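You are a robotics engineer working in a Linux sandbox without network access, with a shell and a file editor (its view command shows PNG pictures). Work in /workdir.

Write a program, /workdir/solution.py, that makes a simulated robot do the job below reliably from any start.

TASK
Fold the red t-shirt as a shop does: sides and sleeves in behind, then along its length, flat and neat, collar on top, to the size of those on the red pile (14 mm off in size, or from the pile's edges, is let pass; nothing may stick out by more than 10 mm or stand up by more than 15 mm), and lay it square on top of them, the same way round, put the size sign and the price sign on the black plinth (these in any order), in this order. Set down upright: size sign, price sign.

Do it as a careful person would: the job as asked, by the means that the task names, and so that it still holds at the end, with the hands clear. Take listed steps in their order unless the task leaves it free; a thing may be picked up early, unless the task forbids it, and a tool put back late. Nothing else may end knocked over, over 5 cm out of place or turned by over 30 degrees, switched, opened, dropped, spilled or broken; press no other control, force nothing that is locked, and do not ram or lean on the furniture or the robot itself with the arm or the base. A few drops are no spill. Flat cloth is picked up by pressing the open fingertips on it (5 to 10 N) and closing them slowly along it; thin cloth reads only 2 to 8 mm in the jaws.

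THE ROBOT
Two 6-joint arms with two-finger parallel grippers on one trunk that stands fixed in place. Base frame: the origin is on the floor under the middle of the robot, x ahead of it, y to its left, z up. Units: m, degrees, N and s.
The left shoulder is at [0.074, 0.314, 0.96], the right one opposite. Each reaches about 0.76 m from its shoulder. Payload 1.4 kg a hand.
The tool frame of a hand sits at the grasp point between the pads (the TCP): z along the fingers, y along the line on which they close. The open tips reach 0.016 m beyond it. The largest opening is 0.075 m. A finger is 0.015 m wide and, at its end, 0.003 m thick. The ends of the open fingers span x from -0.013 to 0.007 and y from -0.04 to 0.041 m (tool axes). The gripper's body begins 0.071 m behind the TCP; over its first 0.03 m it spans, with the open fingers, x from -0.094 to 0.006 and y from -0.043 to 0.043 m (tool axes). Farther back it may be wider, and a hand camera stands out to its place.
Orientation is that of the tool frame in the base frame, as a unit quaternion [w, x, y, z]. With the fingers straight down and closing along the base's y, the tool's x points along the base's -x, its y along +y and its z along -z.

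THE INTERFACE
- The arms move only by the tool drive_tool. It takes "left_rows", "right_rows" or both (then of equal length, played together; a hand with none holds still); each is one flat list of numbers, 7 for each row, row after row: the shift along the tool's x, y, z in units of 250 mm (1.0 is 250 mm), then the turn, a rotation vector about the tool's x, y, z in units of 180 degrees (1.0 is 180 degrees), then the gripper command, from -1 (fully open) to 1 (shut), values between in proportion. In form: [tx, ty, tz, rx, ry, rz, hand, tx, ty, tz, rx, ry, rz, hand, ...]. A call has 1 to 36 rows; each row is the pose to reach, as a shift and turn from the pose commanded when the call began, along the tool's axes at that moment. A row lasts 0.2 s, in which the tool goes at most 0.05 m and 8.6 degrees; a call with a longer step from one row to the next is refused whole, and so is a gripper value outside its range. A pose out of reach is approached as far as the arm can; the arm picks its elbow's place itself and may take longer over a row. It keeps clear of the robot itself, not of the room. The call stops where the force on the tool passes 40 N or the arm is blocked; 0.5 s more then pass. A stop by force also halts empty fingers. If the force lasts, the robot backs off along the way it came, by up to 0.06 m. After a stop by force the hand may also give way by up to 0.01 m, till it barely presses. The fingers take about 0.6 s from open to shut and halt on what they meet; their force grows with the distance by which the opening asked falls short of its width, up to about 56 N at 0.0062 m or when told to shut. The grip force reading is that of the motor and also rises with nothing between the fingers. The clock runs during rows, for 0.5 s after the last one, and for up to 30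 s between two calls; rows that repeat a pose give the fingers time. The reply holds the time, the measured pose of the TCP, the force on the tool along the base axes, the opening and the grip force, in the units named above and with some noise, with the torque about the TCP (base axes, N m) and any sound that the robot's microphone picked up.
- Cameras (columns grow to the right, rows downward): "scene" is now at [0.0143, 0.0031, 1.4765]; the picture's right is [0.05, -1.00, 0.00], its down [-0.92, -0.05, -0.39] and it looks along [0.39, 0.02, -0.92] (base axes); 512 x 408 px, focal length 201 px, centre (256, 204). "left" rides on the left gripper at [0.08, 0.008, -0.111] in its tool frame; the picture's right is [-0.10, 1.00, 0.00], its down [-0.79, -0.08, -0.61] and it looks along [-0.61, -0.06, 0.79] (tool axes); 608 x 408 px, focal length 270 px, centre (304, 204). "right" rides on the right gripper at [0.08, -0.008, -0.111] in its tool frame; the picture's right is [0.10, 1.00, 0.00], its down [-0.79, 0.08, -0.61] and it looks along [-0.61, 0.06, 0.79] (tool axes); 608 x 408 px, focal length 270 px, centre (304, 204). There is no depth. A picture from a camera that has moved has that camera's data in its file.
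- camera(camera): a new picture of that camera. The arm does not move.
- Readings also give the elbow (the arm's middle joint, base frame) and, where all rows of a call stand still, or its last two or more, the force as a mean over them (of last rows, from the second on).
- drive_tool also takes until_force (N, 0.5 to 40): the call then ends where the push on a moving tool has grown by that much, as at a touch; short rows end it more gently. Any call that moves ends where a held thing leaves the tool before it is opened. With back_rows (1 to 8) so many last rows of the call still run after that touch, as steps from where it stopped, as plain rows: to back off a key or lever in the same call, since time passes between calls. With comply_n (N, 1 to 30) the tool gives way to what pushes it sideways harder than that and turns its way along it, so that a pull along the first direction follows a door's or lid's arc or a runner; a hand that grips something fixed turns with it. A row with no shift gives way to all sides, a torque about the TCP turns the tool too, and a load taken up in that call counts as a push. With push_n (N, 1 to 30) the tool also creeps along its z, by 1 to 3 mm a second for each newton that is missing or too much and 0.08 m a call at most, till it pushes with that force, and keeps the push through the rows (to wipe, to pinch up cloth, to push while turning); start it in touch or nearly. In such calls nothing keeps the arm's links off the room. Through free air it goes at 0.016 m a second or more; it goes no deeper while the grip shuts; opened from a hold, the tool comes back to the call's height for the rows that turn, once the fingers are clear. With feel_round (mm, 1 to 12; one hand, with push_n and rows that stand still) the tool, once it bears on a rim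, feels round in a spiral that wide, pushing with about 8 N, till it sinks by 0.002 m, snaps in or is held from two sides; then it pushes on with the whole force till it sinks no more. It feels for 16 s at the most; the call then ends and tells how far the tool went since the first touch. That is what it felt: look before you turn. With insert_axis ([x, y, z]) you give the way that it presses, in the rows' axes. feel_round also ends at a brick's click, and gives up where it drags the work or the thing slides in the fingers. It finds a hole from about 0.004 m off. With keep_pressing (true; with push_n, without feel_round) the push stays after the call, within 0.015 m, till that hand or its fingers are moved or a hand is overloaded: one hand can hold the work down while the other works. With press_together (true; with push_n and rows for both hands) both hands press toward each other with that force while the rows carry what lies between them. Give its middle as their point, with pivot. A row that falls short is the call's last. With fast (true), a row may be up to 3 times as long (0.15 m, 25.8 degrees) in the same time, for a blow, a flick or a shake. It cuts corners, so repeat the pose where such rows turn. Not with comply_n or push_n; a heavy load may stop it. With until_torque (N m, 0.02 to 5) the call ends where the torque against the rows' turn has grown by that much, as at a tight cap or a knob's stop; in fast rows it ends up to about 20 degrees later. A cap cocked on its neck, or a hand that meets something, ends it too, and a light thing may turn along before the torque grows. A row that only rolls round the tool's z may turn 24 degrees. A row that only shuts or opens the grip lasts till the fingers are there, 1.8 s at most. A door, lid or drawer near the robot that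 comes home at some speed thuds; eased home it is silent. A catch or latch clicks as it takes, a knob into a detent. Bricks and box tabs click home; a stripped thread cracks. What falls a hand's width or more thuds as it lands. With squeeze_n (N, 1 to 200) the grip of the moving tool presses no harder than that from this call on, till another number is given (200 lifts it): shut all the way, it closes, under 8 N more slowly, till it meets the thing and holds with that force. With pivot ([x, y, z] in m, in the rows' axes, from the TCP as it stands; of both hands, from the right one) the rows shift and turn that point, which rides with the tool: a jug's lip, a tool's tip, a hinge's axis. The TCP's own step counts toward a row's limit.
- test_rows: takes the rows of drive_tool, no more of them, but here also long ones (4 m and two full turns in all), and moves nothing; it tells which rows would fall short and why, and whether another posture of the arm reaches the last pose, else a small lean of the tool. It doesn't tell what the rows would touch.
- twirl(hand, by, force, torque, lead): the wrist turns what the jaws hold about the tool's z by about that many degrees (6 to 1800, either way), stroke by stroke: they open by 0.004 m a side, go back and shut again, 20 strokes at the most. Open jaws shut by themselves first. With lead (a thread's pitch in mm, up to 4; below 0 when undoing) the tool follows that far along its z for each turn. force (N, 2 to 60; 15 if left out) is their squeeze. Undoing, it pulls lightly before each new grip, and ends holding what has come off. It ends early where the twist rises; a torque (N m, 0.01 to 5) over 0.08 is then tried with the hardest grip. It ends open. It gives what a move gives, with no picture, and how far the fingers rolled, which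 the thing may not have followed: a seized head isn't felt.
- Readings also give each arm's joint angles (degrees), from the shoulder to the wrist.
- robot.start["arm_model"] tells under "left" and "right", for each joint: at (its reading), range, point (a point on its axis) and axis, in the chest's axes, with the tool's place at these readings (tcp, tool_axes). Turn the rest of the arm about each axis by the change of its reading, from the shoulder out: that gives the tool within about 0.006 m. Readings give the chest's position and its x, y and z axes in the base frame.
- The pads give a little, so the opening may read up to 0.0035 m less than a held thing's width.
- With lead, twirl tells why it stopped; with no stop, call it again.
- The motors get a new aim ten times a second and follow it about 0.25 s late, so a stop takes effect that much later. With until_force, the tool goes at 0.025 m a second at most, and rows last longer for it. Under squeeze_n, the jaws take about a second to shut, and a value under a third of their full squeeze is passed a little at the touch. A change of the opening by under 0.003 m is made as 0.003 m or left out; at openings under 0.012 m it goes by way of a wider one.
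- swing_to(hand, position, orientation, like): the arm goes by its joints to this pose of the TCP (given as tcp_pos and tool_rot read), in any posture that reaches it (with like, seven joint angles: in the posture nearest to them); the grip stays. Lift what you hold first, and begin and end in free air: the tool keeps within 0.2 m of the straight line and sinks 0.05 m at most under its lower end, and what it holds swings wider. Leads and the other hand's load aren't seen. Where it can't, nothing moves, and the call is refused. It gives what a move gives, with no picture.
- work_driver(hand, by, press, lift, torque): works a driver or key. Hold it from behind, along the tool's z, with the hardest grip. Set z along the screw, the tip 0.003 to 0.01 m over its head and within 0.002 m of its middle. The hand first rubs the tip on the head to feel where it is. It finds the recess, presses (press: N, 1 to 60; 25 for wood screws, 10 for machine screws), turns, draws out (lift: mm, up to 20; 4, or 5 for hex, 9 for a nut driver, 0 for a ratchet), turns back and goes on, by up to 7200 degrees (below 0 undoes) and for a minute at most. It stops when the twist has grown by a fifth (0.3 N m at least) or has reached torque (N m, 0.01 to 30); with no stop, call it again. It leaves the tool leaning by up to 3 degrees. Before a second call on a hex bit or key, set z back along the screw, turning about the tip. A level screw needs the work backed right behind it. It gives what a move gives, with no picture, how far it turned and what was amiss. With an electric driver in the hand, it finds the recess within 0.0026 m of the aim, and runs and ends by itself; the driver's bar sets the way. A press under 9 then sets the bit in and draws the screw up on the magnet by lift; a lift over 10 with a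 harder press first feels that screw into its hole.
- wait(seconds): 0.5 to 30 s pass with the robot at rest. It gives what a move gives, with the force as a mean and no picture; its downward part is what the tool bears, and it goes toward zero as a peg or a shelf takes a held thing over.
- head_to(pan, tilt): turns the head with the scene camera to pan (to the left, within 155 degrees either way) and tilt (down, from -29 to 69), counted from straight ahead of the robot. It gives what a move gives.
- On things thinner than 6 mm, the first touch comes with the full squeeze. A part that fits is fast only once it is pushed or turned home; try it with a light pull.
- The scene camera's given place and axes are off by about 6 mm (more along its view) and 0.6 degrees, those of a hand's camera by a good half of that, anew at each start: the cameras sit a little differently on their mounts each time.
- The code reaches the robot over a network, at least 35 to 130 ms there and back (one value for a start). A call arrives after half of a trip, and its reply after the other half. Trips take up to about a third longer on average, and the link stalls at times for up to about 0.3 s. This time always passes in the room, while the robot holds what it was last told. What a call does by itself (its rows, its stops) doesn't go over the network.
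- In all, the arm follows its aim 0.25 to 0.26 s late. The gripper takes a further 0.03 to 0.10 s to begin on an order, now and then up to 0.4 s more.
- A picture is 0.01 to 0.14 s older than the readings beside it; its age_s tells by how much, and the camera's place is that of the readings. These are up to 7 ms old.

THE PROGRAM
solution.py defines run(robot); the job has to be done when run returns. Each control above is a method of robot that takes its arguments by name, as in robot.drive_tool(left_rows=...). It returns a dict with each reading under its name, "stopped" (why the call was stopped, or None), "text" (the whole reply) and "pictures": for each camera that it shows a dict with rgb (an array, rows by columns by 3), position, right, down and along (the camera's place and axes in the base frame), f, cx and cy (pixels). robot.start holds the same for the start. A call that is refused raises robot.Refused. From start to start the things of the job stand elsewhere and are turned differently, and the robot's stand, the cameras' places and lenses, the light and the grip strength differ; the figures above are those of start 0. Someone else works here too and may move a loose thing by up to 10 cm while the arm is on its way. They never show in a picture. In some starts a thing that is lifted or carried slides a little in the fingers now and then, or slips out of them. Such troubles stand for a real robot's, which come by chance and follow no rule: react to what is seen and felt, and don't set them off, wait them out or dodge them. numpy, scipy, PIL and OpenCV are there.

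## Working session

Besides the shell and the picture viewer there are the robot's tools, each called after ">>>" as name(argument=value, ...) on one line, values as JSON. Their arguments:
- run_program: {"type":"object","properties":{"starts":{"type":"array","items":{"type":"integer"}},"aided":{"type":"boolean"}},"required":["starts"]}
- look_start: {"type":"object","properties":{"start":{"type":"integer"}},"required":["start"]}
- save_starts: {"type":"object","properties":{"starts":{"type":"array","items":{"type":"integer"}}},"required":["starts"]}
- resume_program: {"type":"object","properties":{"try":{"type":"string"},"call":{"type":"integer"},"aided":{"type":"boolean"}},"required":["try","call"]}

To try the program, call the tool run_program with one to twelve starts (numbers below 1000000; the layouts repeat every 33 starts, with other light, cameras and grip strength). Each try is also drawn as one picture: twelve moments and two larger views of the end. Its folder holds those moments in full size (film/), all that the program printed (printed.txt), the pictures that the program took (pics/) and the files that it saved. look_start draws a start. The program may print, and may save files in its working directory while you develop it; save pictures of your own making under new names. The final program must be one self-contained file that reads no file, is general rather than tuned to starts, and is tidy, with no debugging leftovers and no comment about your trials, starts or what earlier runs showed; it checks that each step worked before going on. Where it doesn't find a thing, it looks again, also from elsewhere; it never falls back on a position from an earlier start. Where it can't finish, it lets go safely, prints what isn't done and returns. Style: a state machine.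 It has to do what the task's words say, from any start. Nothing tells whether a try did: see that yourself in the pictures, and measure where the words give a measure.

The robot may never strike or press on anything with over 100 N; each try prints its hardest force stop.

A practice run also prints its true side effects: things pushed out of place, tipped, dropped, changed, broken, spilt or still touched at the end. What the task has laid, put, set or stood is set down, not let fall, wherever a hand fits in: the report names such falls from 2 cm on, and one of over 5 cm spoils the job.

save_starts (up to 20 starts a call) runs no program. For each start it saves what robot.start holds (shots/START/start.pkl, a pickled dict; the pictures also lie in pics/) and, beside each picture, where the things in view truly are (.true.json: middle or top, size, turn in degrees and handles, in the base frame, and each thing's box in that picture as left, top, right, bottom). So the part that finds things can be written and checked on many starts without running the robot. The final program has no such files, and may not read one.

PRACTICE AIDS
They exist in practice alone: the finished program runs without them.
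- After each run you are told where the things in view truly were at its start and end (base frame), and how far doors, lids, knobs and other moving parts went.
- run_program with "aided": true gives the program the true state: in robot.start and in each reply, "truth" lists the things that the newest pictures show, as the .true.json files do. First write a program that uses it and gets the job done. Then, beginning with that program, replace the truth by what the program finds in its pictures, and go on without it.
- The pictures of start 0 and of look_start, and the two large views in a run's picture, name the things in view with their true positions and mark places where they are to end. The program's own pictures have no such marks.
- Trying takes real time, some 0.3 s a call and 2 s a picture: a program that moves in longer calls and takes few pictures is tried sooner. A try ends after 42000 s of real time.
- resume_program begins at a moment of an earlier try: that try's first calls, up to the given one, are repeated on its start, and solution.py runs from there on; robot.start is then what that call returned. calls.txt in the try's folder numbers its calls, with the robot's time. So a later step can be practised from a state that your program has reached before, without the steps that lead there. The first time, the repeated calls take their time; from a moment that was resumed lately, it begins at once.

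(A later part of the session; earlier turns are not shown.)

```bash
cd /workdir && cat src/d_arms.py src/e_fold.py
```

```text
# ---------------------------------------------------------------- arms

ROW_SECONDS, ROW_SHIFT, ROW_TURN, MAX_ROWS = 0.2, 0.045, 7.5, 36
PARK = vec(65, 15, 85, 78, 0, 0)


class Arms:
    """Moves the fingertips in the calibrated frame."""

    def __init__(self, robot):
        self.robot = robot
        self.calibration = Calibration()
        self.reading = robot.wait(seconds=0.5)
        self.aim = {hand: self.read_pose(hand) for hand in HANDS}
        self.opening = {hand: self.width(hand) for hand in HANDS}

    def read_pose(self, hand):
        w, x, y, z = self.reading[hand + "_tool_rot"]
        return np.array(self.reading[hand + "_tcp_pos"], float), Rotation.from_quat([x, y, z, w]).as_matrix()

    def width(self, hand):
        return self.reading[hand + "_gripper_width"]

    def tip(self, hand, pose=None):
        """Where the fingertips are, and the tool's attitude."""
        pos, rot = self.calibration.to_true(hand, *(pose or self.read_pose(hand)))
        return pos + rot @ TIP, rot

    def target(self, hand):
        """Where the fingertips were last sent."""
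        return self.tip(hand, self.aim[hand])

    def shot(self, camera):
        view = View(self.robot.camera(camera=camera)["pictures"][camera])
        return camera, view, None if camera == "scene" else self.read_pose(camera)

    def look(self, camera):
        return self.calibration.view(*self.shot(camera))

    def play(self, rows, **options):
        """Plays each hand's rows of (position, attitude, opening), given as the readings count them."""
        for first in range(0, len(next(iter(rows.values()))), MAX_ROWS):
            arguments = {}
            for hand, own in rows.items():
                part, (start, axes) = own[first:first + MAX_ROWS], self.aim[hand]
                arguments[hand + "_rows"] = np.concatenate(
                    [np.r_[(pos - start) @ axes / 0.25, log_turn(axes.T @ rot) / np.pi,
                           np.clip(1 - 2 * opening / FULL_OPEN, -1, 1)] for pos, rot, opening in part]).tolist()
                self.aim[hand], self.opening[hand] = part[-1][:2], part[-1][2]
            self.reading = self.robot.drive_tool(**arguments, **options)
            if self.reading["stopped"] or not all(self.arrived(hand) for hand in rows):
                self.aim.update({hand: self.read_pose(hand) for hand in rows})
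                return False
        return True

    def arrived(self, hand):
        """Whether the hand is near its aim, after some time to catch up."""
        for _ in range(3):
            (pos, rot), (aim, axes) = self.read_pose(hand), self.aim[hand]
            if np.linalg.norm(pos - aim) < 0.02 and np.linalg.norm(log_turn(rot.T @ axes)) < 0.12:
                return True
            self.reading = self.robot.wait(seconds=0.5)
        return False

    def follow(self, paths, opening=None, speed=0.15, **options):
        """Takes each hand's fingertips straight through poses of (tip, attitude); the opening changes on the way."""
        stations = {hand: [self.aim[hand]] + [self.calibration.to_read(hand, tip - rot @ TIP, rot) for tip, rot in path]
                    for hand, path in paths.items()}
        legs = {hand: [(pos, rot, to - pos, log_turn(rot.T @ to_rot)) for (pos, rot), (to, to_rot) in zip(own, own[1:])]
                for hand, own in stations.items()}
        counts = np.ceil(np.max([[max(np.linalg.norm(shift) / min(speed * ROW_SECONDS, ROW_SHIFT),
                                      np.degrees(np.linalg.norm(twist)) / ROW_TURN, 1) for _, _, shift, twist in own]
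                                 for own in legs.values()], axis=0))
        rows = {}
        for hand, own in legs.items():
            poses = [(pos + shift * f, rot @ exp_turn(twist * f))
                     for (pos, rot, shift, twist), count in zip(own, counts) for f in np.arange(1, count + 1) / count]
            first = self.opening[hand]
            openings = np.linspace(first, first if opening is None else opening, len(poses) + 1)[1:]
            rows[hand] = [(*pose, width) for pose, width in zip(poses, openings)]
        return self.play(rows, **options)

    def move(self, hand, tip, rot=None, **options):
        return self.follow({hand: [(tip, self.target(hand)[1] if rot is None else rot)]}, **options)

    def shift(self, steps, **options):
        """Moves each hand by its step, leaning it where the arm is too short."""
        paths = {}
        for hand, step in steps.items():
            tip, rot = self.target(hand)
            tips = [tip + step * f for f in np.linspace(0, 1, int(np.linalg.norm(step) / 0.03) + 2)[1:]]
            paths[hand] = [(t, lean_to_reach(hand, t, rot)) for t in tips]
        longest = max(map(len, paths.values()))
        return self.follow({hand: path + path[-1:] * (longest - len(path)) for hand, path in paths.items()}, **options)

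    def trim(self, hand, tip, within=0.0015, **options):
        """Takes out what the soft joints fall short of `tip`."""
        for _ in range(3):
            miss = tip - self.tip(hand)[0]
            if np.linalg.norm(miss) < within:
                break
            self.move(hand, self.target(hand)[0] + np.clip(miss, -0.006, 0.006), **options)

    def bear_down(self, hands, force):
        """Presses on the table with about this force, which follows from how far the soft arm gives."""
        for _ in range(3):
            steps = {}
            for hand in hands:
                tip, aim = self.tip(hand)[0], self.target(hand)[0]
                stiffness = np.interp(np.linalg.norm((tip - arm_base(hand))[:2]), (0.35, 0.6), (2300, 900))
                steps[hand] = np.clip(tip[2] - aim[2] - force / stiffness, -0.005, 0.005)
            if max(map(abs, steps.values())) < 0.0015:
                break
            self.follow({hand: [(self.target(hand)[0] + step * UP, self.target(hand)[1])]
                         for hand, step in steps.items()})

    def grip(self, hands, opening, rows=1, **options):
        return self.play({hand: [(*self.aim[hand], opening)] * rows for hand in hands}, **options)

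    def height(self, hand):
        return self.tip(hand)[0][2] - TABLE

    def rise(self, hands, height, **options):
        """Lifts the fingertips to `height` over the table."""
        return self.shift({hand: UP * max(height - self.height(hand), 0) for hand in hands}, **options)

    def swing(self, hand, joints, opening=None):
        """Goes to a posture by the joints, keeping above the things on the table."""
        start = Posture(hand, *self.aim[hand]).joints
        ends = [self.aim[hand][0][2], forward(hand, joints)[0][2]]
        for count in range(2, 200):
            fractions = np.linspace(0, 1, count)
            poses = []
            for f in (fractions + 0.5 - 0.5 * np.cos(np.pi * fractions)) / 2:
                posture = start + (joints - start) * f
                while forward(hand, posture)[0][2] < min(min(ends) + 0.1 * np.sin(np.pi * f), TABLE + 0.16) - 0.002:
                    posture[1] -= 0.25
                poses.append(forward(hand, posture))
            if all(np.linalg.norm(a[0] - b[0]) < ROW_SHIFT and np.degrees(np.linalg.norm(log_turn(a[1].T @ b[1])))
                   < ROW_TURN for a, b in zip(poses, poses[1:])):
                break
        opening = self.opening[hand] if opening is None else opening
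        if not self.play({hand: [(*pose, opening) for pose in poses[1:]]}):
            raise Failed(f"the {hand} arm was stopped on its way")

    def travel(self, hand, tip, rot, opening=None):
        posture = Posture(hand, *self.calibration.to_read(hand, tip - rot @ TIP, rot))
        if not posture.reachable(0.005):
            raise Failed(f"the {hand} hand can't reach {np.round(tip, 2)}")
        self.swing(hand, posture.joints, opening)

    def park(self, hand):
        self.swing(hand, PARK * (SIGN[hand], 1, 1, 1, 1, 1))


# ---------------------------------------------------------------- folding

CUFF_LOW, CUFF_TOP = HALF_SHIRT[2], HALF_SHIRT[3]
CUFF_SLANT = bearing(CUFF_TOP - CUFF_LOW)
PINCH_OPENING = 0.03
HOLDS = 0.001  # the jaws read more than this with cloth between them
FOLD_EDGE = 0.005  # height of a fold's outermost line


def strip_outline(width):
    half = np.vstack([[(0, width / 2), (np.interp(width / 2, (0.0545, 0.1145), (0.3444, 0.3183)), width / 2)],
                      HALF_SHIRT[7:]])
    return np.vstack([half, [(0.341, 0)], half[::-1] * (1, -1)])


def fit_line(along, across):
    """Slope and offset of the line through most of the points, and the scatter of them all about it."""
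    if len(along) < 8:
        raise Failed("an edge of the t-shirt is hidden")
    slope, offset = stats.siegelslopes(across, along)
    return slope, offset, np.percentile(np.abs(across - slope * along - offset), 85)


def side_line(local, sign, span=(0.012, 0.15)):
    on_side = (local[:, 0] > span[0]) & (local[:, 0] < span[1]) & (np.abs(sign * local[:, 1] - 0.1) < 0.06)
    return fit_line(local[on_side, 0], sign * local[on_side, 1])


def least_tilt(hand, tip, yaw, slack=0.016):
    for tilt in range(48):
        if reachable(hand, tip, attitude(yaw, tilt), slack):
            return tilt
    raise Failed(f"the {hand} hand can't reach {np.round(tip, 2)}")


def pinch(arms, grips, opening=PINCH_OPENING, force=10):
    """Sets one fingertip on the cloth and one beside its edge, and draws the outer one to the inner one.

    Each hand's grip is a point on the edge, the direction into the cloth and the hand's attitude.
    """
    middles = {hand: edge + inward * (opening / 2 - 0.004) for hand, (edge, inward, _) in grips.items()}
    for hand, (_, _, rot) in grips.items():
        arms.travel(hand, middles[hand] + 0.05 * UP, rot, opening)
    for height, speed in ((0.008, 0.08), (-0.001, 0.03)):
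        arms.follow({hand: [(middles[hand] + height * UP, rot)] for hand, (_, _, rot) in grips.items()}, speed=speed)
    arms.bear_down(list(grips), force)
    arms.play({hand: [(arms.aim[hand][0] + inward * opening / 2 * min(1.2 * shut, 1), arms.aim[hand][1],
                       opening * (1 - shut)) for shut in (0.18, 0.36, 0.54, 0.7, 1, 1)]
               for hand, (_, inward, _) in grips.items()})
    return all(arms.width(hand) > HOLDS for hand in grips)


def fold_side(arms, shirt, hand, width, arc=0.55, bow=0.015, first=(-0.012, 0.02), sweep=0.012, eyaw=-CUFF_SLANT):
    """Folds the hand's side over by its sleeve, till the shirt is `width` wide."""
    sign = SIGN[hand]
    cuff = shirt.at(*(CUFF_LOW + 0.3 * (CUFF_TOP - CUFF_LOW)) * (1, sign))
    yaw = shirt.yaw + sign * CUFF_SLANT
    rot = attitude(yaw, least_tilt(hand, cuff + 0.05 * UP, yaw))
    if not pinch(arms, {hand: (cuff, -sign * rot[:, 1], rot)}):
        raise Failed("pinch")

    def unmoved(local):
        own = sign * local[:, 1]
        return ((local[:, 0] < 0.004) | ((own > 0.12) & (local[:, 0] < 0.15))
                | ((own < 0.05) & (local[:, 0] > 0.33) & (own > -0.05))
                | ((own < 0.05) & off_cuffs(local) & (width > 0.2)))

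    view = arms.look("scene")
    shirt = fit_outline(view.lift(view.cloth_edges(), CLOTH), shirt, SHIRT, unmoved, (0.005, 0.002, 0.002))[0]
    u, v = shirt.local(arms.tip(hand)[0]) * (1, sign)
    radius = v - WIDTH / 2
    goal = vec(u + first[0], WIDTH / 2 - radius + first[1])
    poses, tilt = [], least_tilt(hand, cuff, yaw)
    for share in np.linspace(0, 1, 13)[1:]:
        over, up = (1 - np.cos(np.pi * share)) / 2, np.sin(np.pi * share)
        tip = shirt.at(u + (goal[0] - u) * share - bow * up, sign * (v + (goal[1] - v) * over),
                       arc * radius * up + 0.018 * share)
        yaw = shirt.yaw + sign * (CUFF_SLANT + (eyaw - CUFF_SLANT) * over)
        tilt = max(tilt, least_tilt(hand, tip, yaw, 0.016 + 0.012 * share))
        poses.append((tip, attitude(yaw, tilt)))
    arms.follow({hand: poses}, speed=0.1)
    rot = poses[-1][1]

    for _ in range(4):
        view = arms.look("scene")
        local = shirt.local(view.lift(view.cloth_edges(), FOLD_EDGE))
        own, other = side_line(local, sign), side_line(local, -sign)
        slope, surplus = own[0] + other[0] - 0.01, own[1] + other[1] + 0.25 * (own[0] + other[0]) - width
        profile(arms, shirt, 'held', v=view); log('   slope %.3f surplus %.1f scatter %.1f' % (slope, surplus * 1000, own[2] * 1000), (shirt.local(arms.tip(hand)[0]) * (1, sign) - (u, WIDTH / 2 - radius)) * 1000)
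        if own[2] > 0.004:
            raise Failed("the side did not turn over down to the hem")
        step = vec(np.clip(-0.14 * slope, -0.004, 0.012), np.clip(-1.5 * surplus, -0.025, 0))
        if np.abs(step).max() < 0.003:
            break
        tip = arms.target(hand)[0] + shirt.axes @ vec(step[0], sign * step[1], 0)
        rot = lean_to_reach(hand, tip, rot, rot[:, 1])
        arms.move(hand, tip, rot, speed=0.04)
    smooth_out(arms, (hand,), -sign * rot[:, 1], sweep, 0.06)
    return shirt


def smooth_out(arms, hands, direction, height, stroke):
    """Lets go and brushes on over the cloth, which lays the pinched edge flat."""
    arms.shift({hand: UP * (height - arms.height(hand)) for hand in hands}, opening=PINCH_OPENING)
    for _ in range(2):
        arms.shift({hand: UP * np.clip(height - arms.height(hand), -0.004, 0.004) + direction * stroke / 2
                    for hand in hands}, speed=0.06)
    arms.rise(hands, 0.09)
```

```bash
cd /workdir && cat dev/dbg.py; for f in h11 h12 h15 h16 h19; do echo "#### $f"; cat dev/$f.py; done
```

```text
# ======== development aids
import time, pickle
np.set_printoptions(precision=4,suppress=True,linewidth=170)
T0=time.time()
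LOG=open('log.txt','w',buffering=1)
def log(*a): LOG.write(' '.join(str(x) for x in a)+'\n')
_play=Arms.play
NC=[0]; TEXT=[]
class Spy:
    def __init__(s,r): s.r=r
    def __getattr__(s,k):
        f=getattr(s.r,k)
        if k in('start','Refused'): return f
        def g(**kw):
            NC[0]+=1; r=f(**kw)
            if k=='drive_tool': TEXT.append(r['text'])
            return r
        return g
_init=Arms.__init__
def init(self,robot): _init(self,Spy(robot))
Arms.__init__=init
def play(self,rows,**o):
    TEXT.clear(); ok=_play(self,rows,**o); l=self.reading
    extra=[x[:250] for x in '\n'.join(TEXT).split('\n') if x and not x.startswith(('left_','right_','chest','head','t:','left joints','right joints'))]
    for hand,rr in rows.items():
        want=rr[-1][0]; tip,R=self.tip(hand)
        log(f"  #{NC[0]} t={l['t']} {hand[0]} n={len(rr)} tip={((tip-UP*TABLE)*1000).round(1)} d={((self.read_pose(hand)[0]-want)*1000).round(0)} z={R[:,2].round(2)} F={l[hand+'_force']} w={l[hand+'_gripper_width']*1000:.1f} gf={l[hand+'_finger_force']} wall={time.time()-T0:.0f}",o or '',extra or '','' if ok else 'NOTOK')
    return ok
Arms.play=play
_shot=Arms.shot
NS=[0]
def snap(arms,cam,name):
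    r=arms.robot.camera(camera=cam); v=arms.calibration.view(cam,View(r['pictures'][cam]),None if cam=='scene' else arms.read_pose(cam))
    keep(v,cam,name); arms.truth={t['name']:t for t in r.get('truth') or []}
    if cam=='scene' and 'red t-shirt' in arms.truth:
        t=arms.truth['red t-shirt']; log('   truth',t['centre'],'top',t['top_z'],t['own_corners'],t['neck'])
    return v
def keep(v,cam,name):
    import json
    NS[0]+=1; f='v%02d_%s_%s'%(NS[0],name,cam[0]); cv2.imwrite(f+'.png',v.rgb[:,:,::-1])
    json.dump(dict(position=v.origin.tolist(),right=v.axes[:,0].tolist(),down=v.axes[:,1].tolist(),along=v.axes[:,2].tolist(),f=v.focal,cx=v.centre[0]+.5,cy=v.centre[1]+.5),open(f+'.json','w'))
    log('  pic',f)
def fr(F): return '(%.4f %.4f %.1f)'%(F.origin[0],F.origin[1],F.yaw)
def dump_cal(c): return repr({k:{h:[round(float(x),5) for x in v] for h,v in d.items()} for k,d in (('arm',c.arm),('mount',c.mount))})
def load_cal(arms,d):
    arms.calibration.arm={h:np.array(v) for h,v in d['arm'].items()}; arms.calibration.mount={h:np.array(v) for h,v in d['mount'].items()}
def calibrate(robot,n=8):
    arms=Arms(robot)
    for h in HANDS: arms.park(h)
    arms.reading=arms.robot.head_to(pan=-5,tilt=58)
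    shots=[arms.shot('scene')]; shirt=find_open_shirt(shots[0][1]); log('shirt0',fr(shirt))
    for h in HANDS:
        for p in survey_poses(h,shirt,n):
            arms.swing(h,p.joints,FULL_OPEN); shots.append(arms.shot(h))
        arms.park(h)
    arms.shots=shots
    shirt,sh=arms.calibration.fit(shots,shirt); log('shirt',fr(shirt),sh.round(2)); log('CAL',dump_cal(arms.calibration))
    return arms,shirt

import os
STARTS=[[0.2837, 0.5717, 0.9529, 0.2706, -0.0386, 0.9528], [0.2627, 0.465, 0.9527, 0.3092, -0.1258, 0.9528], [0.3018, 0.2535, 0.9526, 0.271, -0.038, 0.9523], [0.2418, 0.484, 0.9947, 0.3116, -0.1209, 0.9526], [0.2962, 0.5597, 0.9504, 0.3238, -0.0749, 0.9528], [0.3171, 0.2347, 0.9523, 0.2691, -0.0476, 0.9525], [0.2754, 0.446, 0.9517, 0.3596, -0.1631, 0.9527], [0.2704, 0.4466, 0.9771, 0.2535, -0.1001, 1.0156], [0.2689, 0.4486, 0.9746, 0.3356, -0.2083, 0.9916], [0.3613, 0.1593, 0.9524, 0.3097, -0.1227, 0.9523], [0.259, 0.4713, 0.9524, 0.3106, -0.1197, 0.9532], [0.2043, 0.5155, 1.0173, 0.2682, -0.053, 0.99], [0.1956, 0.523, 1.0189, 0.2735, -0.0126, 0.9526], [0.2599, 0.4667, 0.9851, 0.3187, -0.099, 0.9529], [0.3405, 0.5087, 0.9516, 0.2848, -0.1738, 1.0223], [0.2995, 0.1465, 1.0016, 0.2629, -0.0734, 0.9819], [0.3204, 0.2309, 0.9893, 0.2701, -0.0404, 0.9529], [0.3212, 0.2297, 0.989, 0.3132, -0.1143, 0.9528], [0.3161, 0.1073, 0.9526, 0.2579, -0.0879, 1.0172], [0.3075, 0.1316, 0.9526, 0.358, -0.1664, 0.9526], [0.2822, 0.4315, 1.0134, 0.3285, -0.2192, 0.9525], [0.2898, 0.1653, 0.9863, 0.2643, -0.0722, 1.0041], [0.3475, 0.1863, 0.9525, 0.3227, -0.0891, 0.9526], [0.3438, 0.1928, 0.9527, 0.3213, -0.0862, 0.9531], [0.239, 0.486, 1.0262, 0.2658, -0.0683, 0.9903], [0.2748, 0.4418, 1.0188, 0.3802, -0.2326, 0.9527], [0.3633, 0.4701, 0.9503, 0.306, -0.2498, 1.0243], [0.3579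, 0.3735, 0.9525, 0.273, -0.0185, 0.9849], [0.3171, 0.1026, 0.9527, 0.349, -0.1812, 0.9528], [0.2882, 0.1679, 0.9993, 0.3263, -0.0739, 0.9526], [0.2307, 0.4991, 0.9758, 0.2691, -0.0456, 0.9523], [0.2215, 0.5039, 0.9752, 0.2713, -0.0271, 0.9526], [0.1927, 0.522, 1.0281, 0.2721, -0.0238, 0.9528]]
def layout(robot):
    p=np.r_[robot.start['left_tcp_pos'],robot.start['right_tcp_pos']]
    return int(np.argmin(np.linalg.norm(np.array(STARTS)-p,axis=1)))
def number(): return int(os.getcwd().split('start')[-1])
def sideview(arms,hand,aim,yaw,name,dist=0.13,h=0.045):
    tip=aim-turn('z',yaw)[:,0]*dist+UP*h; rot=attitude(yaw,47)
    arms.travel(hand,tip+UP*0.07,rot,FULL_OPEN); arms.move(hand,tip,rot); v=snap(arms,hand,name); arms.move(hand,tip+UP*0.07,rot); return v

def profile(arms,shirt,name,cam='scene',v=None):
    v=v or snap(arms,cam,name); l=shirt.local(v.lift(v.cloth_edges(),0.005)); out=[]
    for s in (1,-1):
        row=[]
        for u in (0.02,0.07,0.12,0.17,0.22,0.27,0.31):
            m=(np.abs(l[:,0]-u)<0.012)&(l[:,1]*s>0.04)&(l[:,1]*s<0.16)
            row.append(np.median(l[m,1]*s)*1000 if m.sum()>2 else np.nan)
        out.append(row)
    out=np.array(out); f=lambda r:' '.join('%4.0f'%x for x in r)
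    log('  PROF %-14s'%name,'L',f(out[0]),'| R',f(out[1]),'| W',f(out.sum(0)))
def look(self,cam): return snap(self,cam,'look')
Arms.look=look

def truth_frames(arms,shirt):
    true=Frame((0.3275,0.0375),-3.1)
    pile=Frame(shirt.at(*true.local(vec(0.522,-0.304))),-6+shirt.yaw-true.yaw); log('pile',fr(pile)); return pile

def resumed(robot,logfile):
    arms=Arms(robot)
    for line in open('/workdir/runs/'+logfile+'/log.txt'):
        if line.startswith('CAL'): load_cal(arms,eval(line[4:]))
    for h in HANDS: arms.aim[h]=forward(h,PARK*(SIGN[h],1,1,1,1,1))
    return arms
def counter():
    try: k=int(open('/workdir/dev/counter').read())
    except Exception: k=0
    open('/workdir/dev/counter','w').write(str(k+1)); return k
#### h11
HALF_PACKAGE=np.array([(-89,78),(0,80),(72,78),(86,45),(80,20)])/1000
PACKAGE=np.vstack([HALF_PACKAGE,HALF_PACKAGE[::-1]*(1,-1)])
def between(a,b,s): return Frame(a.origin+(b.origin-a.origin)*s,a.yaw+(b.yaw-a.yaw)*s)
def drag(arms,hand,frames,heading,height,above,speed=0.08,opening=FULL_OPEN):
    """heading: of the hand relative to the frames"""
    path=[between(a,b,s) for a,b in zip(frames,frames[1:]) for s in np.linspace(0,1,int(max(np.linalg.norm(a.origin-b.origin)/0.02,abs(a.yaw-b.yaw)/7))+2)[1:]]
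    tilt=max(least_tilt(hand,f.at(0,0,height),f.yaw+heading,0.02) for f in frames[:1]+path); log('drag tilt',tilt)
    f=frames[0]; rot=attitude(f.yaw+heading,tilt)
    arms.travel(hand,f.at(0,0,above+0.05),lean_to_reach(hand,f.at(0,0,above+0.05),rot,slack=0.02),opening)
    arms.move(hand,f.at(0,0,above+0.005),rot,speed=0.08); arms.move(hand,f.at(0,0,height),rot,speed=0.04)
    arms.follow({hand:[(f.at(0,0,height),attitude(f.yaw+heading,tilt)) for f in path]},speed=speed)
    arms.rise([hand],above+0.06)

#### h12
def slide_on(arms,pk,pile,lift=0.075,opening=0.03,ug=0.0,zrel=0.018,over=0.0,sweep=0.02):
    log('SLIDE',{k:v for k,v in locals().items() if isinstance(v,(float,int,str,tuple))})
    h='right'
    v=arms.look('scene'); l=pk.local(block_edges(v,pk,PACKAGE,0.022))
    side=np.median(l[(l[:,1]<-0.05)&(np.abs(l[:,0]-ug)<0.02),1]); log('side',side)
    e=pk.at(ug,side); tilt=least_tilt(h,e+0.05*UP,pk.yaw,0.02); rot=attitude(pk.yaw,tilt)
    if not pinch(arms,{h:(e,rot[:,1],rot)},opening): raise Failed('pinch')
    snap(arms,h,'grip')
    g=pk.local(arms.tip(h)[0]); log('g',g)
    def pose(F,v,z):
        t=F.at(g[0],v,z); return t,attitude(F.yaw,max(tilt,least_tilt(h,t,F.yaw,0.02)))
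    a=pk; b=pile.moved(0,WIDTH+0.03)
    arms.follow({h:[pose(between(a,b,s),g[1],0.015+(lift-0.015)*s**2) for s in np.linspace(0,1,7)[1:]]},speed=0.06)
    snap(arms,h,'lifted'); snap(arms,'left','lifted')
    arms.follow({h:[pose(pile,0.04,lift)]},speed=0.06); snap(arms,h,'half'); snap(arms,'left','half')
    arms.follow({h:[pose(pile,0.0,lift),pose(pile,g[1]+0.02,PILE_TOP+zrel+0.004),pose(pile,g[1]-over,PILE_TOP+zrel)]},speed=0.06); snap(arms,h,'laid'); snap(arms,'left','laid')
    arms.shift({h:-pile.axes[:,1]*0.013},opening=0.03,speed=0.02)
    smooth_out(arms,(h,),-pile.axes[:,1],PILE_TOP+sweep,0.04)
    snap(arms,h,'free'); arms.park(h); snap(arms,'left','free'); snap(arms,'scene','final')

#### h15
def find_strip(arms,guess):
    v=arms.look('scene'); P=strip_outline(WIDTH)
    m=view_blob(v,guess.at(0.18,0)); sc,f=match_outline(v,m,P,FOLD_EDGE,guess.yaw+np.arange(-45,46,3))
    f,n=fit_outline(v.lift(v.cloth_edges(),FOLD_EDGE),f,P); log('strip',fr(f),n,sc); return f
def view_blob(v,p):
    labels,_=ndimage.label(v.red_mask()); c,r=np.round(v.project(p)).astype(int); return labels==labels[r,c]
def shoulder_point(local,s,vg):
    p=local*(1,s); p=p[(p[:,0]>0.27)&(p[:,0]<0.38)&(p[:,1]>0.046)&(p[:,1]<0.074)]
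    d=p@vec(-1,1)/2**.5; n=p@vec(1,1)/2**.5; sl,off=stats.siegelslopes(n,d)
    ang=45-np.degrees(np.arctan(sl))  # bearing of the outward normal
    t=vec(-1+sl,1+sl); p0=off*vec(1,1)/2**.5; e=p0+t*(vg-p0[1])/t[1]
    return e,ang
def shoulder_fold(arms,strip,vg=0.06,top=0.05,zend=0.03,sweep=0.027,spread=0.004,m=0.1725,depth=0.008,speed=0.12,opening=0.034,h1=95,inset=0.002,short=0.012,stroke=0.035):
    log('SH',{k:v for k,v in locals().items() if isinstance(v,(float,int,str,tuple))})
    v=arms.look('scene'); local=strip.local(v.lift(v.cloth_edges(),FOLD_EDGE)); grips={}; h0={}; tilt={}
    for h in HANDS:
        s=SIGN[h]; e,ang=shoulder_point(local,s,vg); log(h,e,ang); h0[h]=90-np.clip(ang,25,42)
        edge=strip.at(e[0],s*e[1]); yaw=strip.yaw-s*h0[h]
        tilt[h]=max(30,least_tilt(h,edge+0.04*UP,yaw,0.018)); rot=attitude(yaw,tilt[h]); inward=-s*rot[:,1]
        grips[h]=(edge+inward*inset-turn('z',yaw)[:,0]*0.004,inward,rot)
    ok=pinch(arms,grips,opening,depth)
    snap(arms,'right','sh')
    if not ok: raise Failed('shoulder pinch')
    g={h:strip.local(arms.tip(h)[0]) for h in HANDS}; log(' g',g,tilt); u0=np.mean([g[h][0] for h in HANDS])
    R=u0-m; paths={h:[] for h in HANDS}
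    for sh in np.linspace(0,1,17)[1:]:
        over=(1-np.cos(np.pi*sh))/2; z=np.interp(over,(0,0.03,0.12,0.85,1),(0,0.6*top,top,top,zend))
        for h in HANDS:
            s=SIGN[h]; goal=2*m-g[h][0]+short
            tip=strip.at(g[h][0]+(goal-g[h][0])*over,g[h][1]+s*spread*min(1,3*sh),z)
            paths[h].append((tip,lean_to_reach(h,tip,attitude(strip.yaw-(h0[h]+(h1-h0[h])*over)*s,tilt[h]+(32-tilt[h])*over),slack=0.016)))
    for a,b in ((0,6),(6,10),(10,16)):
        arms.follow({h:paths[h][a:b] for h in HANDS},speed=speed); snap(arms,'left','at%d'%b)
    snap(arms,'scene','end')
    smooth_out(arms,HANDS,-strip.axes[:,0],sweep,stroke)
    for h in HANDS: arms.park(h)
    return strip.moved(0.08,0,180)
#### h16
def flip2(arms,E,half,L,vg=0.056,top=0.14,over=0.0,pull=0.25,speed=0.22,tilt=33,opening=0.03,zend=0.018,spread=0.003,depth=0.007,fast=0,shape=1.0,sweep=0.024):
    """E: origin in the middle of the pinched edge, heading into the package (away from the robot)"""
    log('FLIP2',{k:v for k,v in locals().items() if isinstance(v,(float,int,str,tuple))})
    rots={h:attitude(E.yaw-90*SIGN[h],tilt) for h in HANDS}; ahead=E.axes[:,0]
    ok=pinch(arms,{h:(E.at(0,vg*SIGN[h]),ahead,rots[h]) for h in HANDS},opening,depth)
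    snap(arms,'right','grip')
    if not ok: raise Failed('pinch')
    g={h:E.local(arms.tip(h)[0]) for h in HANDS}; log(' g',g); u0=np.mean([g[h][0] for h in HANDS])
    back=max(E.at(u0,0)[0]-pull,0)
    arms.follow({h:[(E.at(u0-min(back,0.02),g[h][1],0.012),rots[h]),(E.at(u0-back,g[h][1],0.02),rots[h])] for h in HANDS},speed=0.08)
    E=E.moved(-back,0); span=2*(L-u0)+over; paths={h:[] for h in HANDS}
    n=fast or 12
    for sh in np.linspace(0,1,n+1)[1:]:
        ov,up=(1-np.cos(np.pi*sh))/2,np.sin(np.pi*sh)**shape if sh<1 else 0
        for h in HANDS:
            t=E.at(u0+span*ov,g[h][1]+SIGN[h]*spread*min(1,3*sh),top*up+0.02*(1-sh)*(1-up)+zend*sh*(1-up))
            paths[h].append((t,lean_to_reach(h,t,rots[h],slack=0.016)))
    if fast: arms.play({h:[(*arms.calibration.to_read(h,t-r@TIP,r),0) for t,r in p+p[-1:]] for h,p in paths.items()},fast=True)
    else: arms.follow(paths,speed=speed)
    snap(arms,'right','laid'); snap(arms,'scene','laid')
    arms.shift({h:ahead*0.013 for h in HANDS},opening=0.03,speed=0.02)
    smooth_out(arms,HANDS,ahead,sweep,0.03)
    for h in HANDS: arms.park(h)
    return E.moved(u0+span-0.07,0,180)
def fold_edge(arms,pk):
    v=arms.look('scene'); l=pk.local(block_edges(v,pk,PACKAGE,0.022))
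    m=(l[:,0]<-0.06)&(np.abs(l[:,1])<0.06); sl,off,sc=fit_line(l[m,1],l[m,0]); log('fold edge',sl,off,sc)
    return pk.moved(off,0,-np.degrees(sl))
def overhead(arms,hand,point,dist=0.27):
    """camera above the point"""
    best=None
    for yaw in range(-120,121,15):
      for tilt in range(-10,30,5):
        rot=attitude(yaw,tilt); ray=rot@unit(vec(-0.45,0,0.9)); cam=point-ray*dist; pos=cam-rot@HAND_CAMERA
        P=Posture(hand,pos,rot)
        if P.reachable(0.022) and np.all(np.abs(P.joints)<(135,107,163,79,70,108)) and (best is None or ray[2]<best[0]): best=(ray[2],pos+rot@TIP,rot)
    arms.travel(hand,best[1],best[2],FULL_OPEN)
def measure(arms,F,name,z=0.0,hand='left'):
    overhead(arms,hand,F.at(0,0,z))
    v=snap(arms,hand,name+'top'); l=F.local(v.lift(v.cloth_edges(),z+0.01)); l=l[np.abs(l).max(1)<0.15]
    if len(l)>5:
        (cx,cy),(a,b),ang=cv2.minAreaRect((l*1000).astype(np.float32)); log('MEAS',name,fr(F),round(cx),round(cy),round(a),round(b),round(ang,1))
    a=bearing(F.origin-arm_base(hand))-(45 if hand=="left" else 0); t=F.at(0,0,z+0.11)-turn("z",a)[:,0]*0.13; arms.travel(hand,t,lean_to_reach(hand,t,attitude(a,40)),FULL_OPEN); snap(arms,hand,name+'side'); arms.park(hand)
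    snap(arms,'scene',name)
#### h19
HALF_STRIP=np.vstack([np.array([(0,73),(100,79),(180,81),(270,76),(315,68)])/1000,HALF_SHIRT[7:]])
STRIP=np.vstack([HALF_STRIP,[(0.341,0)],HALF_STRIP[::-1]*(1,-1)])
ONE_SIDE=np.vstack([HALF_STRIP,[(0.341,0)],HALF_SHIRT[::-1]*(1,-1)])
SHOULDER=HALF_SHIRT[6]
def refit(arms,shirt,hand,view=None,touched=False):
    view=view or arms.look('scene'); sign=SIGN[hand]
    keep=lambda l:((l[:,0]<0.004)|(sign*l[:,1]<0.045)|(not touched))&off_cuffs(l)
    return fit_outline(view.lift(view.cloth_edges(),0.003),shirt,SHIRT if hand=='left' else ONE_SIDE,keep,(0.005,0.003,0.002))[0]
def find_sleeve(view,shirt,sign):
    points=view.lift(view.cloth_edges(),0.003); keep=lambda l:(sign*l[:,1]>0.148)&(l[:,0]>0.18); fits=[]
    points=points[(sign*shirt.local(points)[:,1]>0.12)&(shirt.local(points)[:,0]>0.12)]
    for swing in (0,10,20):
        sh=SHOULDER*(1,sign); fits.append(fit_outline(points,shirt.moved(*sh,sign*swing).moved(*-sh),SHIRT,keep,(0.01,0.005,0.002)))
    f,n=max(fits,key=lambda f:f[1]); log('  sleeve',fr(f),n,len(points),'swing %.1f'%(sign*(f.yaw-shirt.yaw))); return f
def carry(arms,hand,shirt,goal,top,end,headings,speed=0.1,count=12,early=1.0):
    sign=SIGN[hand]; start=shirt.local(arms.tip(hand)[0])*(1,sign); poses=[]
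    tilt=np.degrees(np.arccos(-arms.target(hand)[1][2,2]))
    for share in np.linspace(0,1,count+1)[1:]:
        over,up=(1-np.cos(np.pi*share))/2,np.sin(np.pi*share)
        u,v=start+(goal-start)*(min(1,early*share),over)
        tip=shirt.at(u,sign*v,top*up+end*share); yaw=shirt.yaw+sign*np.interp(over,(0,1),headings)
        tilt=max(tilt,least_tilt(hand,tip,yaw,0.016+0.012*share)); poses.append((tip,attitude(yaw,tilt)))
    return poses
def fold_corner(arms,shirt,hand,half=0.078,u=0.022,du=0.0):
    sign=SIGN[hand]; rot=attitude(shirt.yaw,0)
    if not pinch(arms,{hand:(shirt.at(u,sign*0.1346),-sign*rot[:,1],rot)}): raise Failed('corner pinch')
    u,v=shirt.local(arms.tip(hand)[0])*(1,sign)
    arms.follow({hand:carry(arms,hand,shirt,vec(u+du,2*half-v),0.6*(v-half),0.016,(0,0),count=8)},speed=0.08)
    smooth_out(arms,(hand,),-sign*rot[:,1],0.011,0.03)
def fold_sleeve(arms,shirt,hand,view,half=0.078,s=0.6,du=0.0,dv=0.018,arc=0.55,sweep=0.013,end=0.018,early=1.0,eyaw=-CUFF_SLANT,stroke=0.05,watch=False):
    kw('SLEEVE',locals())
    sign=SIGN[hand]; sleeve=find_sleeve(view,shirt,sign); other='left' if hand=='right' else 'right'
    cuff=sleeve.at(*(CUFF_LOW+s*(CUFF_TOP-CUFF_LOW))*(1,sign)); yaw=sleeve.yaw+sign*CUFF_SLANT
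    rot=attitude(yaw,least_tilt(hand,cuff+0.05*UP,yaw))
    if watch:
        t=shirt.at(0.17,-sign*0.19,0.06); arms.travel(other,t+0.04*UP,lean_to_reach(other,t+0.04*UP,attitude(sign*70,50)),FULL_OPEN); arms.shift({other:-0.03*UP})
    if not pinch(arms,{hand:(cuff,-sign*rot[:,1],rot)}): raise Failed('cuff pinch')
    u,v=sleeve.local(arms.tip(hand)[0])*(1,sign); log('  grip',u,v)
    poses=carry(arms,hand,shirt,vec(u+du,2*half-v+dv),arc*(v-half),end,(sign*(yaw-shirt.yaw),eyaw),early=early)
    if watch:
        arms.follow({hand:poses[:6]},speed=0.1); snap(arms,other,'w1'); arms.follow({hand:poses[6:]},speed=0.1); snap(arms,other,'w2')
    else: arms.follow({hand:poses},speed=0.1)
    profile(arms,shirt,'held')
    smooth_out(arms,(hand,),-sign*poses[-1][1][:,1],sweep,stroke)
    if watch: snap(arms,other,'w3'); arms.rise([other],0.12); arms.park(other)
def fold_sides(arms,shirt,cdu=0.0,sweeps=(0.013,0.016),ends=(0.018,0.018),**k):
    for hand,sw,end in zip(HANDS,sweeps,ends):
        if hand=='right': shirt=refit(arms,shirt,hand,view)
        fold_corner(arms,shirt,hand,du=cdu); arms.park(hand)
        view=arms.look('scene'); shirt=refit(arms,shirt,hand,view,True); profile(arms,shirt,'corner',v=view)
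        fold_sleeve(arms,shirt,hand,view,sweep=sw,end=end,**k); arms.park(hand)
        view=snap(arms,'scene',hand+'done'); profile(arms,shirt,hand+'done',v=view)
    strip,n=fit_outline(view.lift(view.cloth_edges(),FOLD_EDGE),shirt,STRIP); log('strip',fr(strip),n); return strip
```

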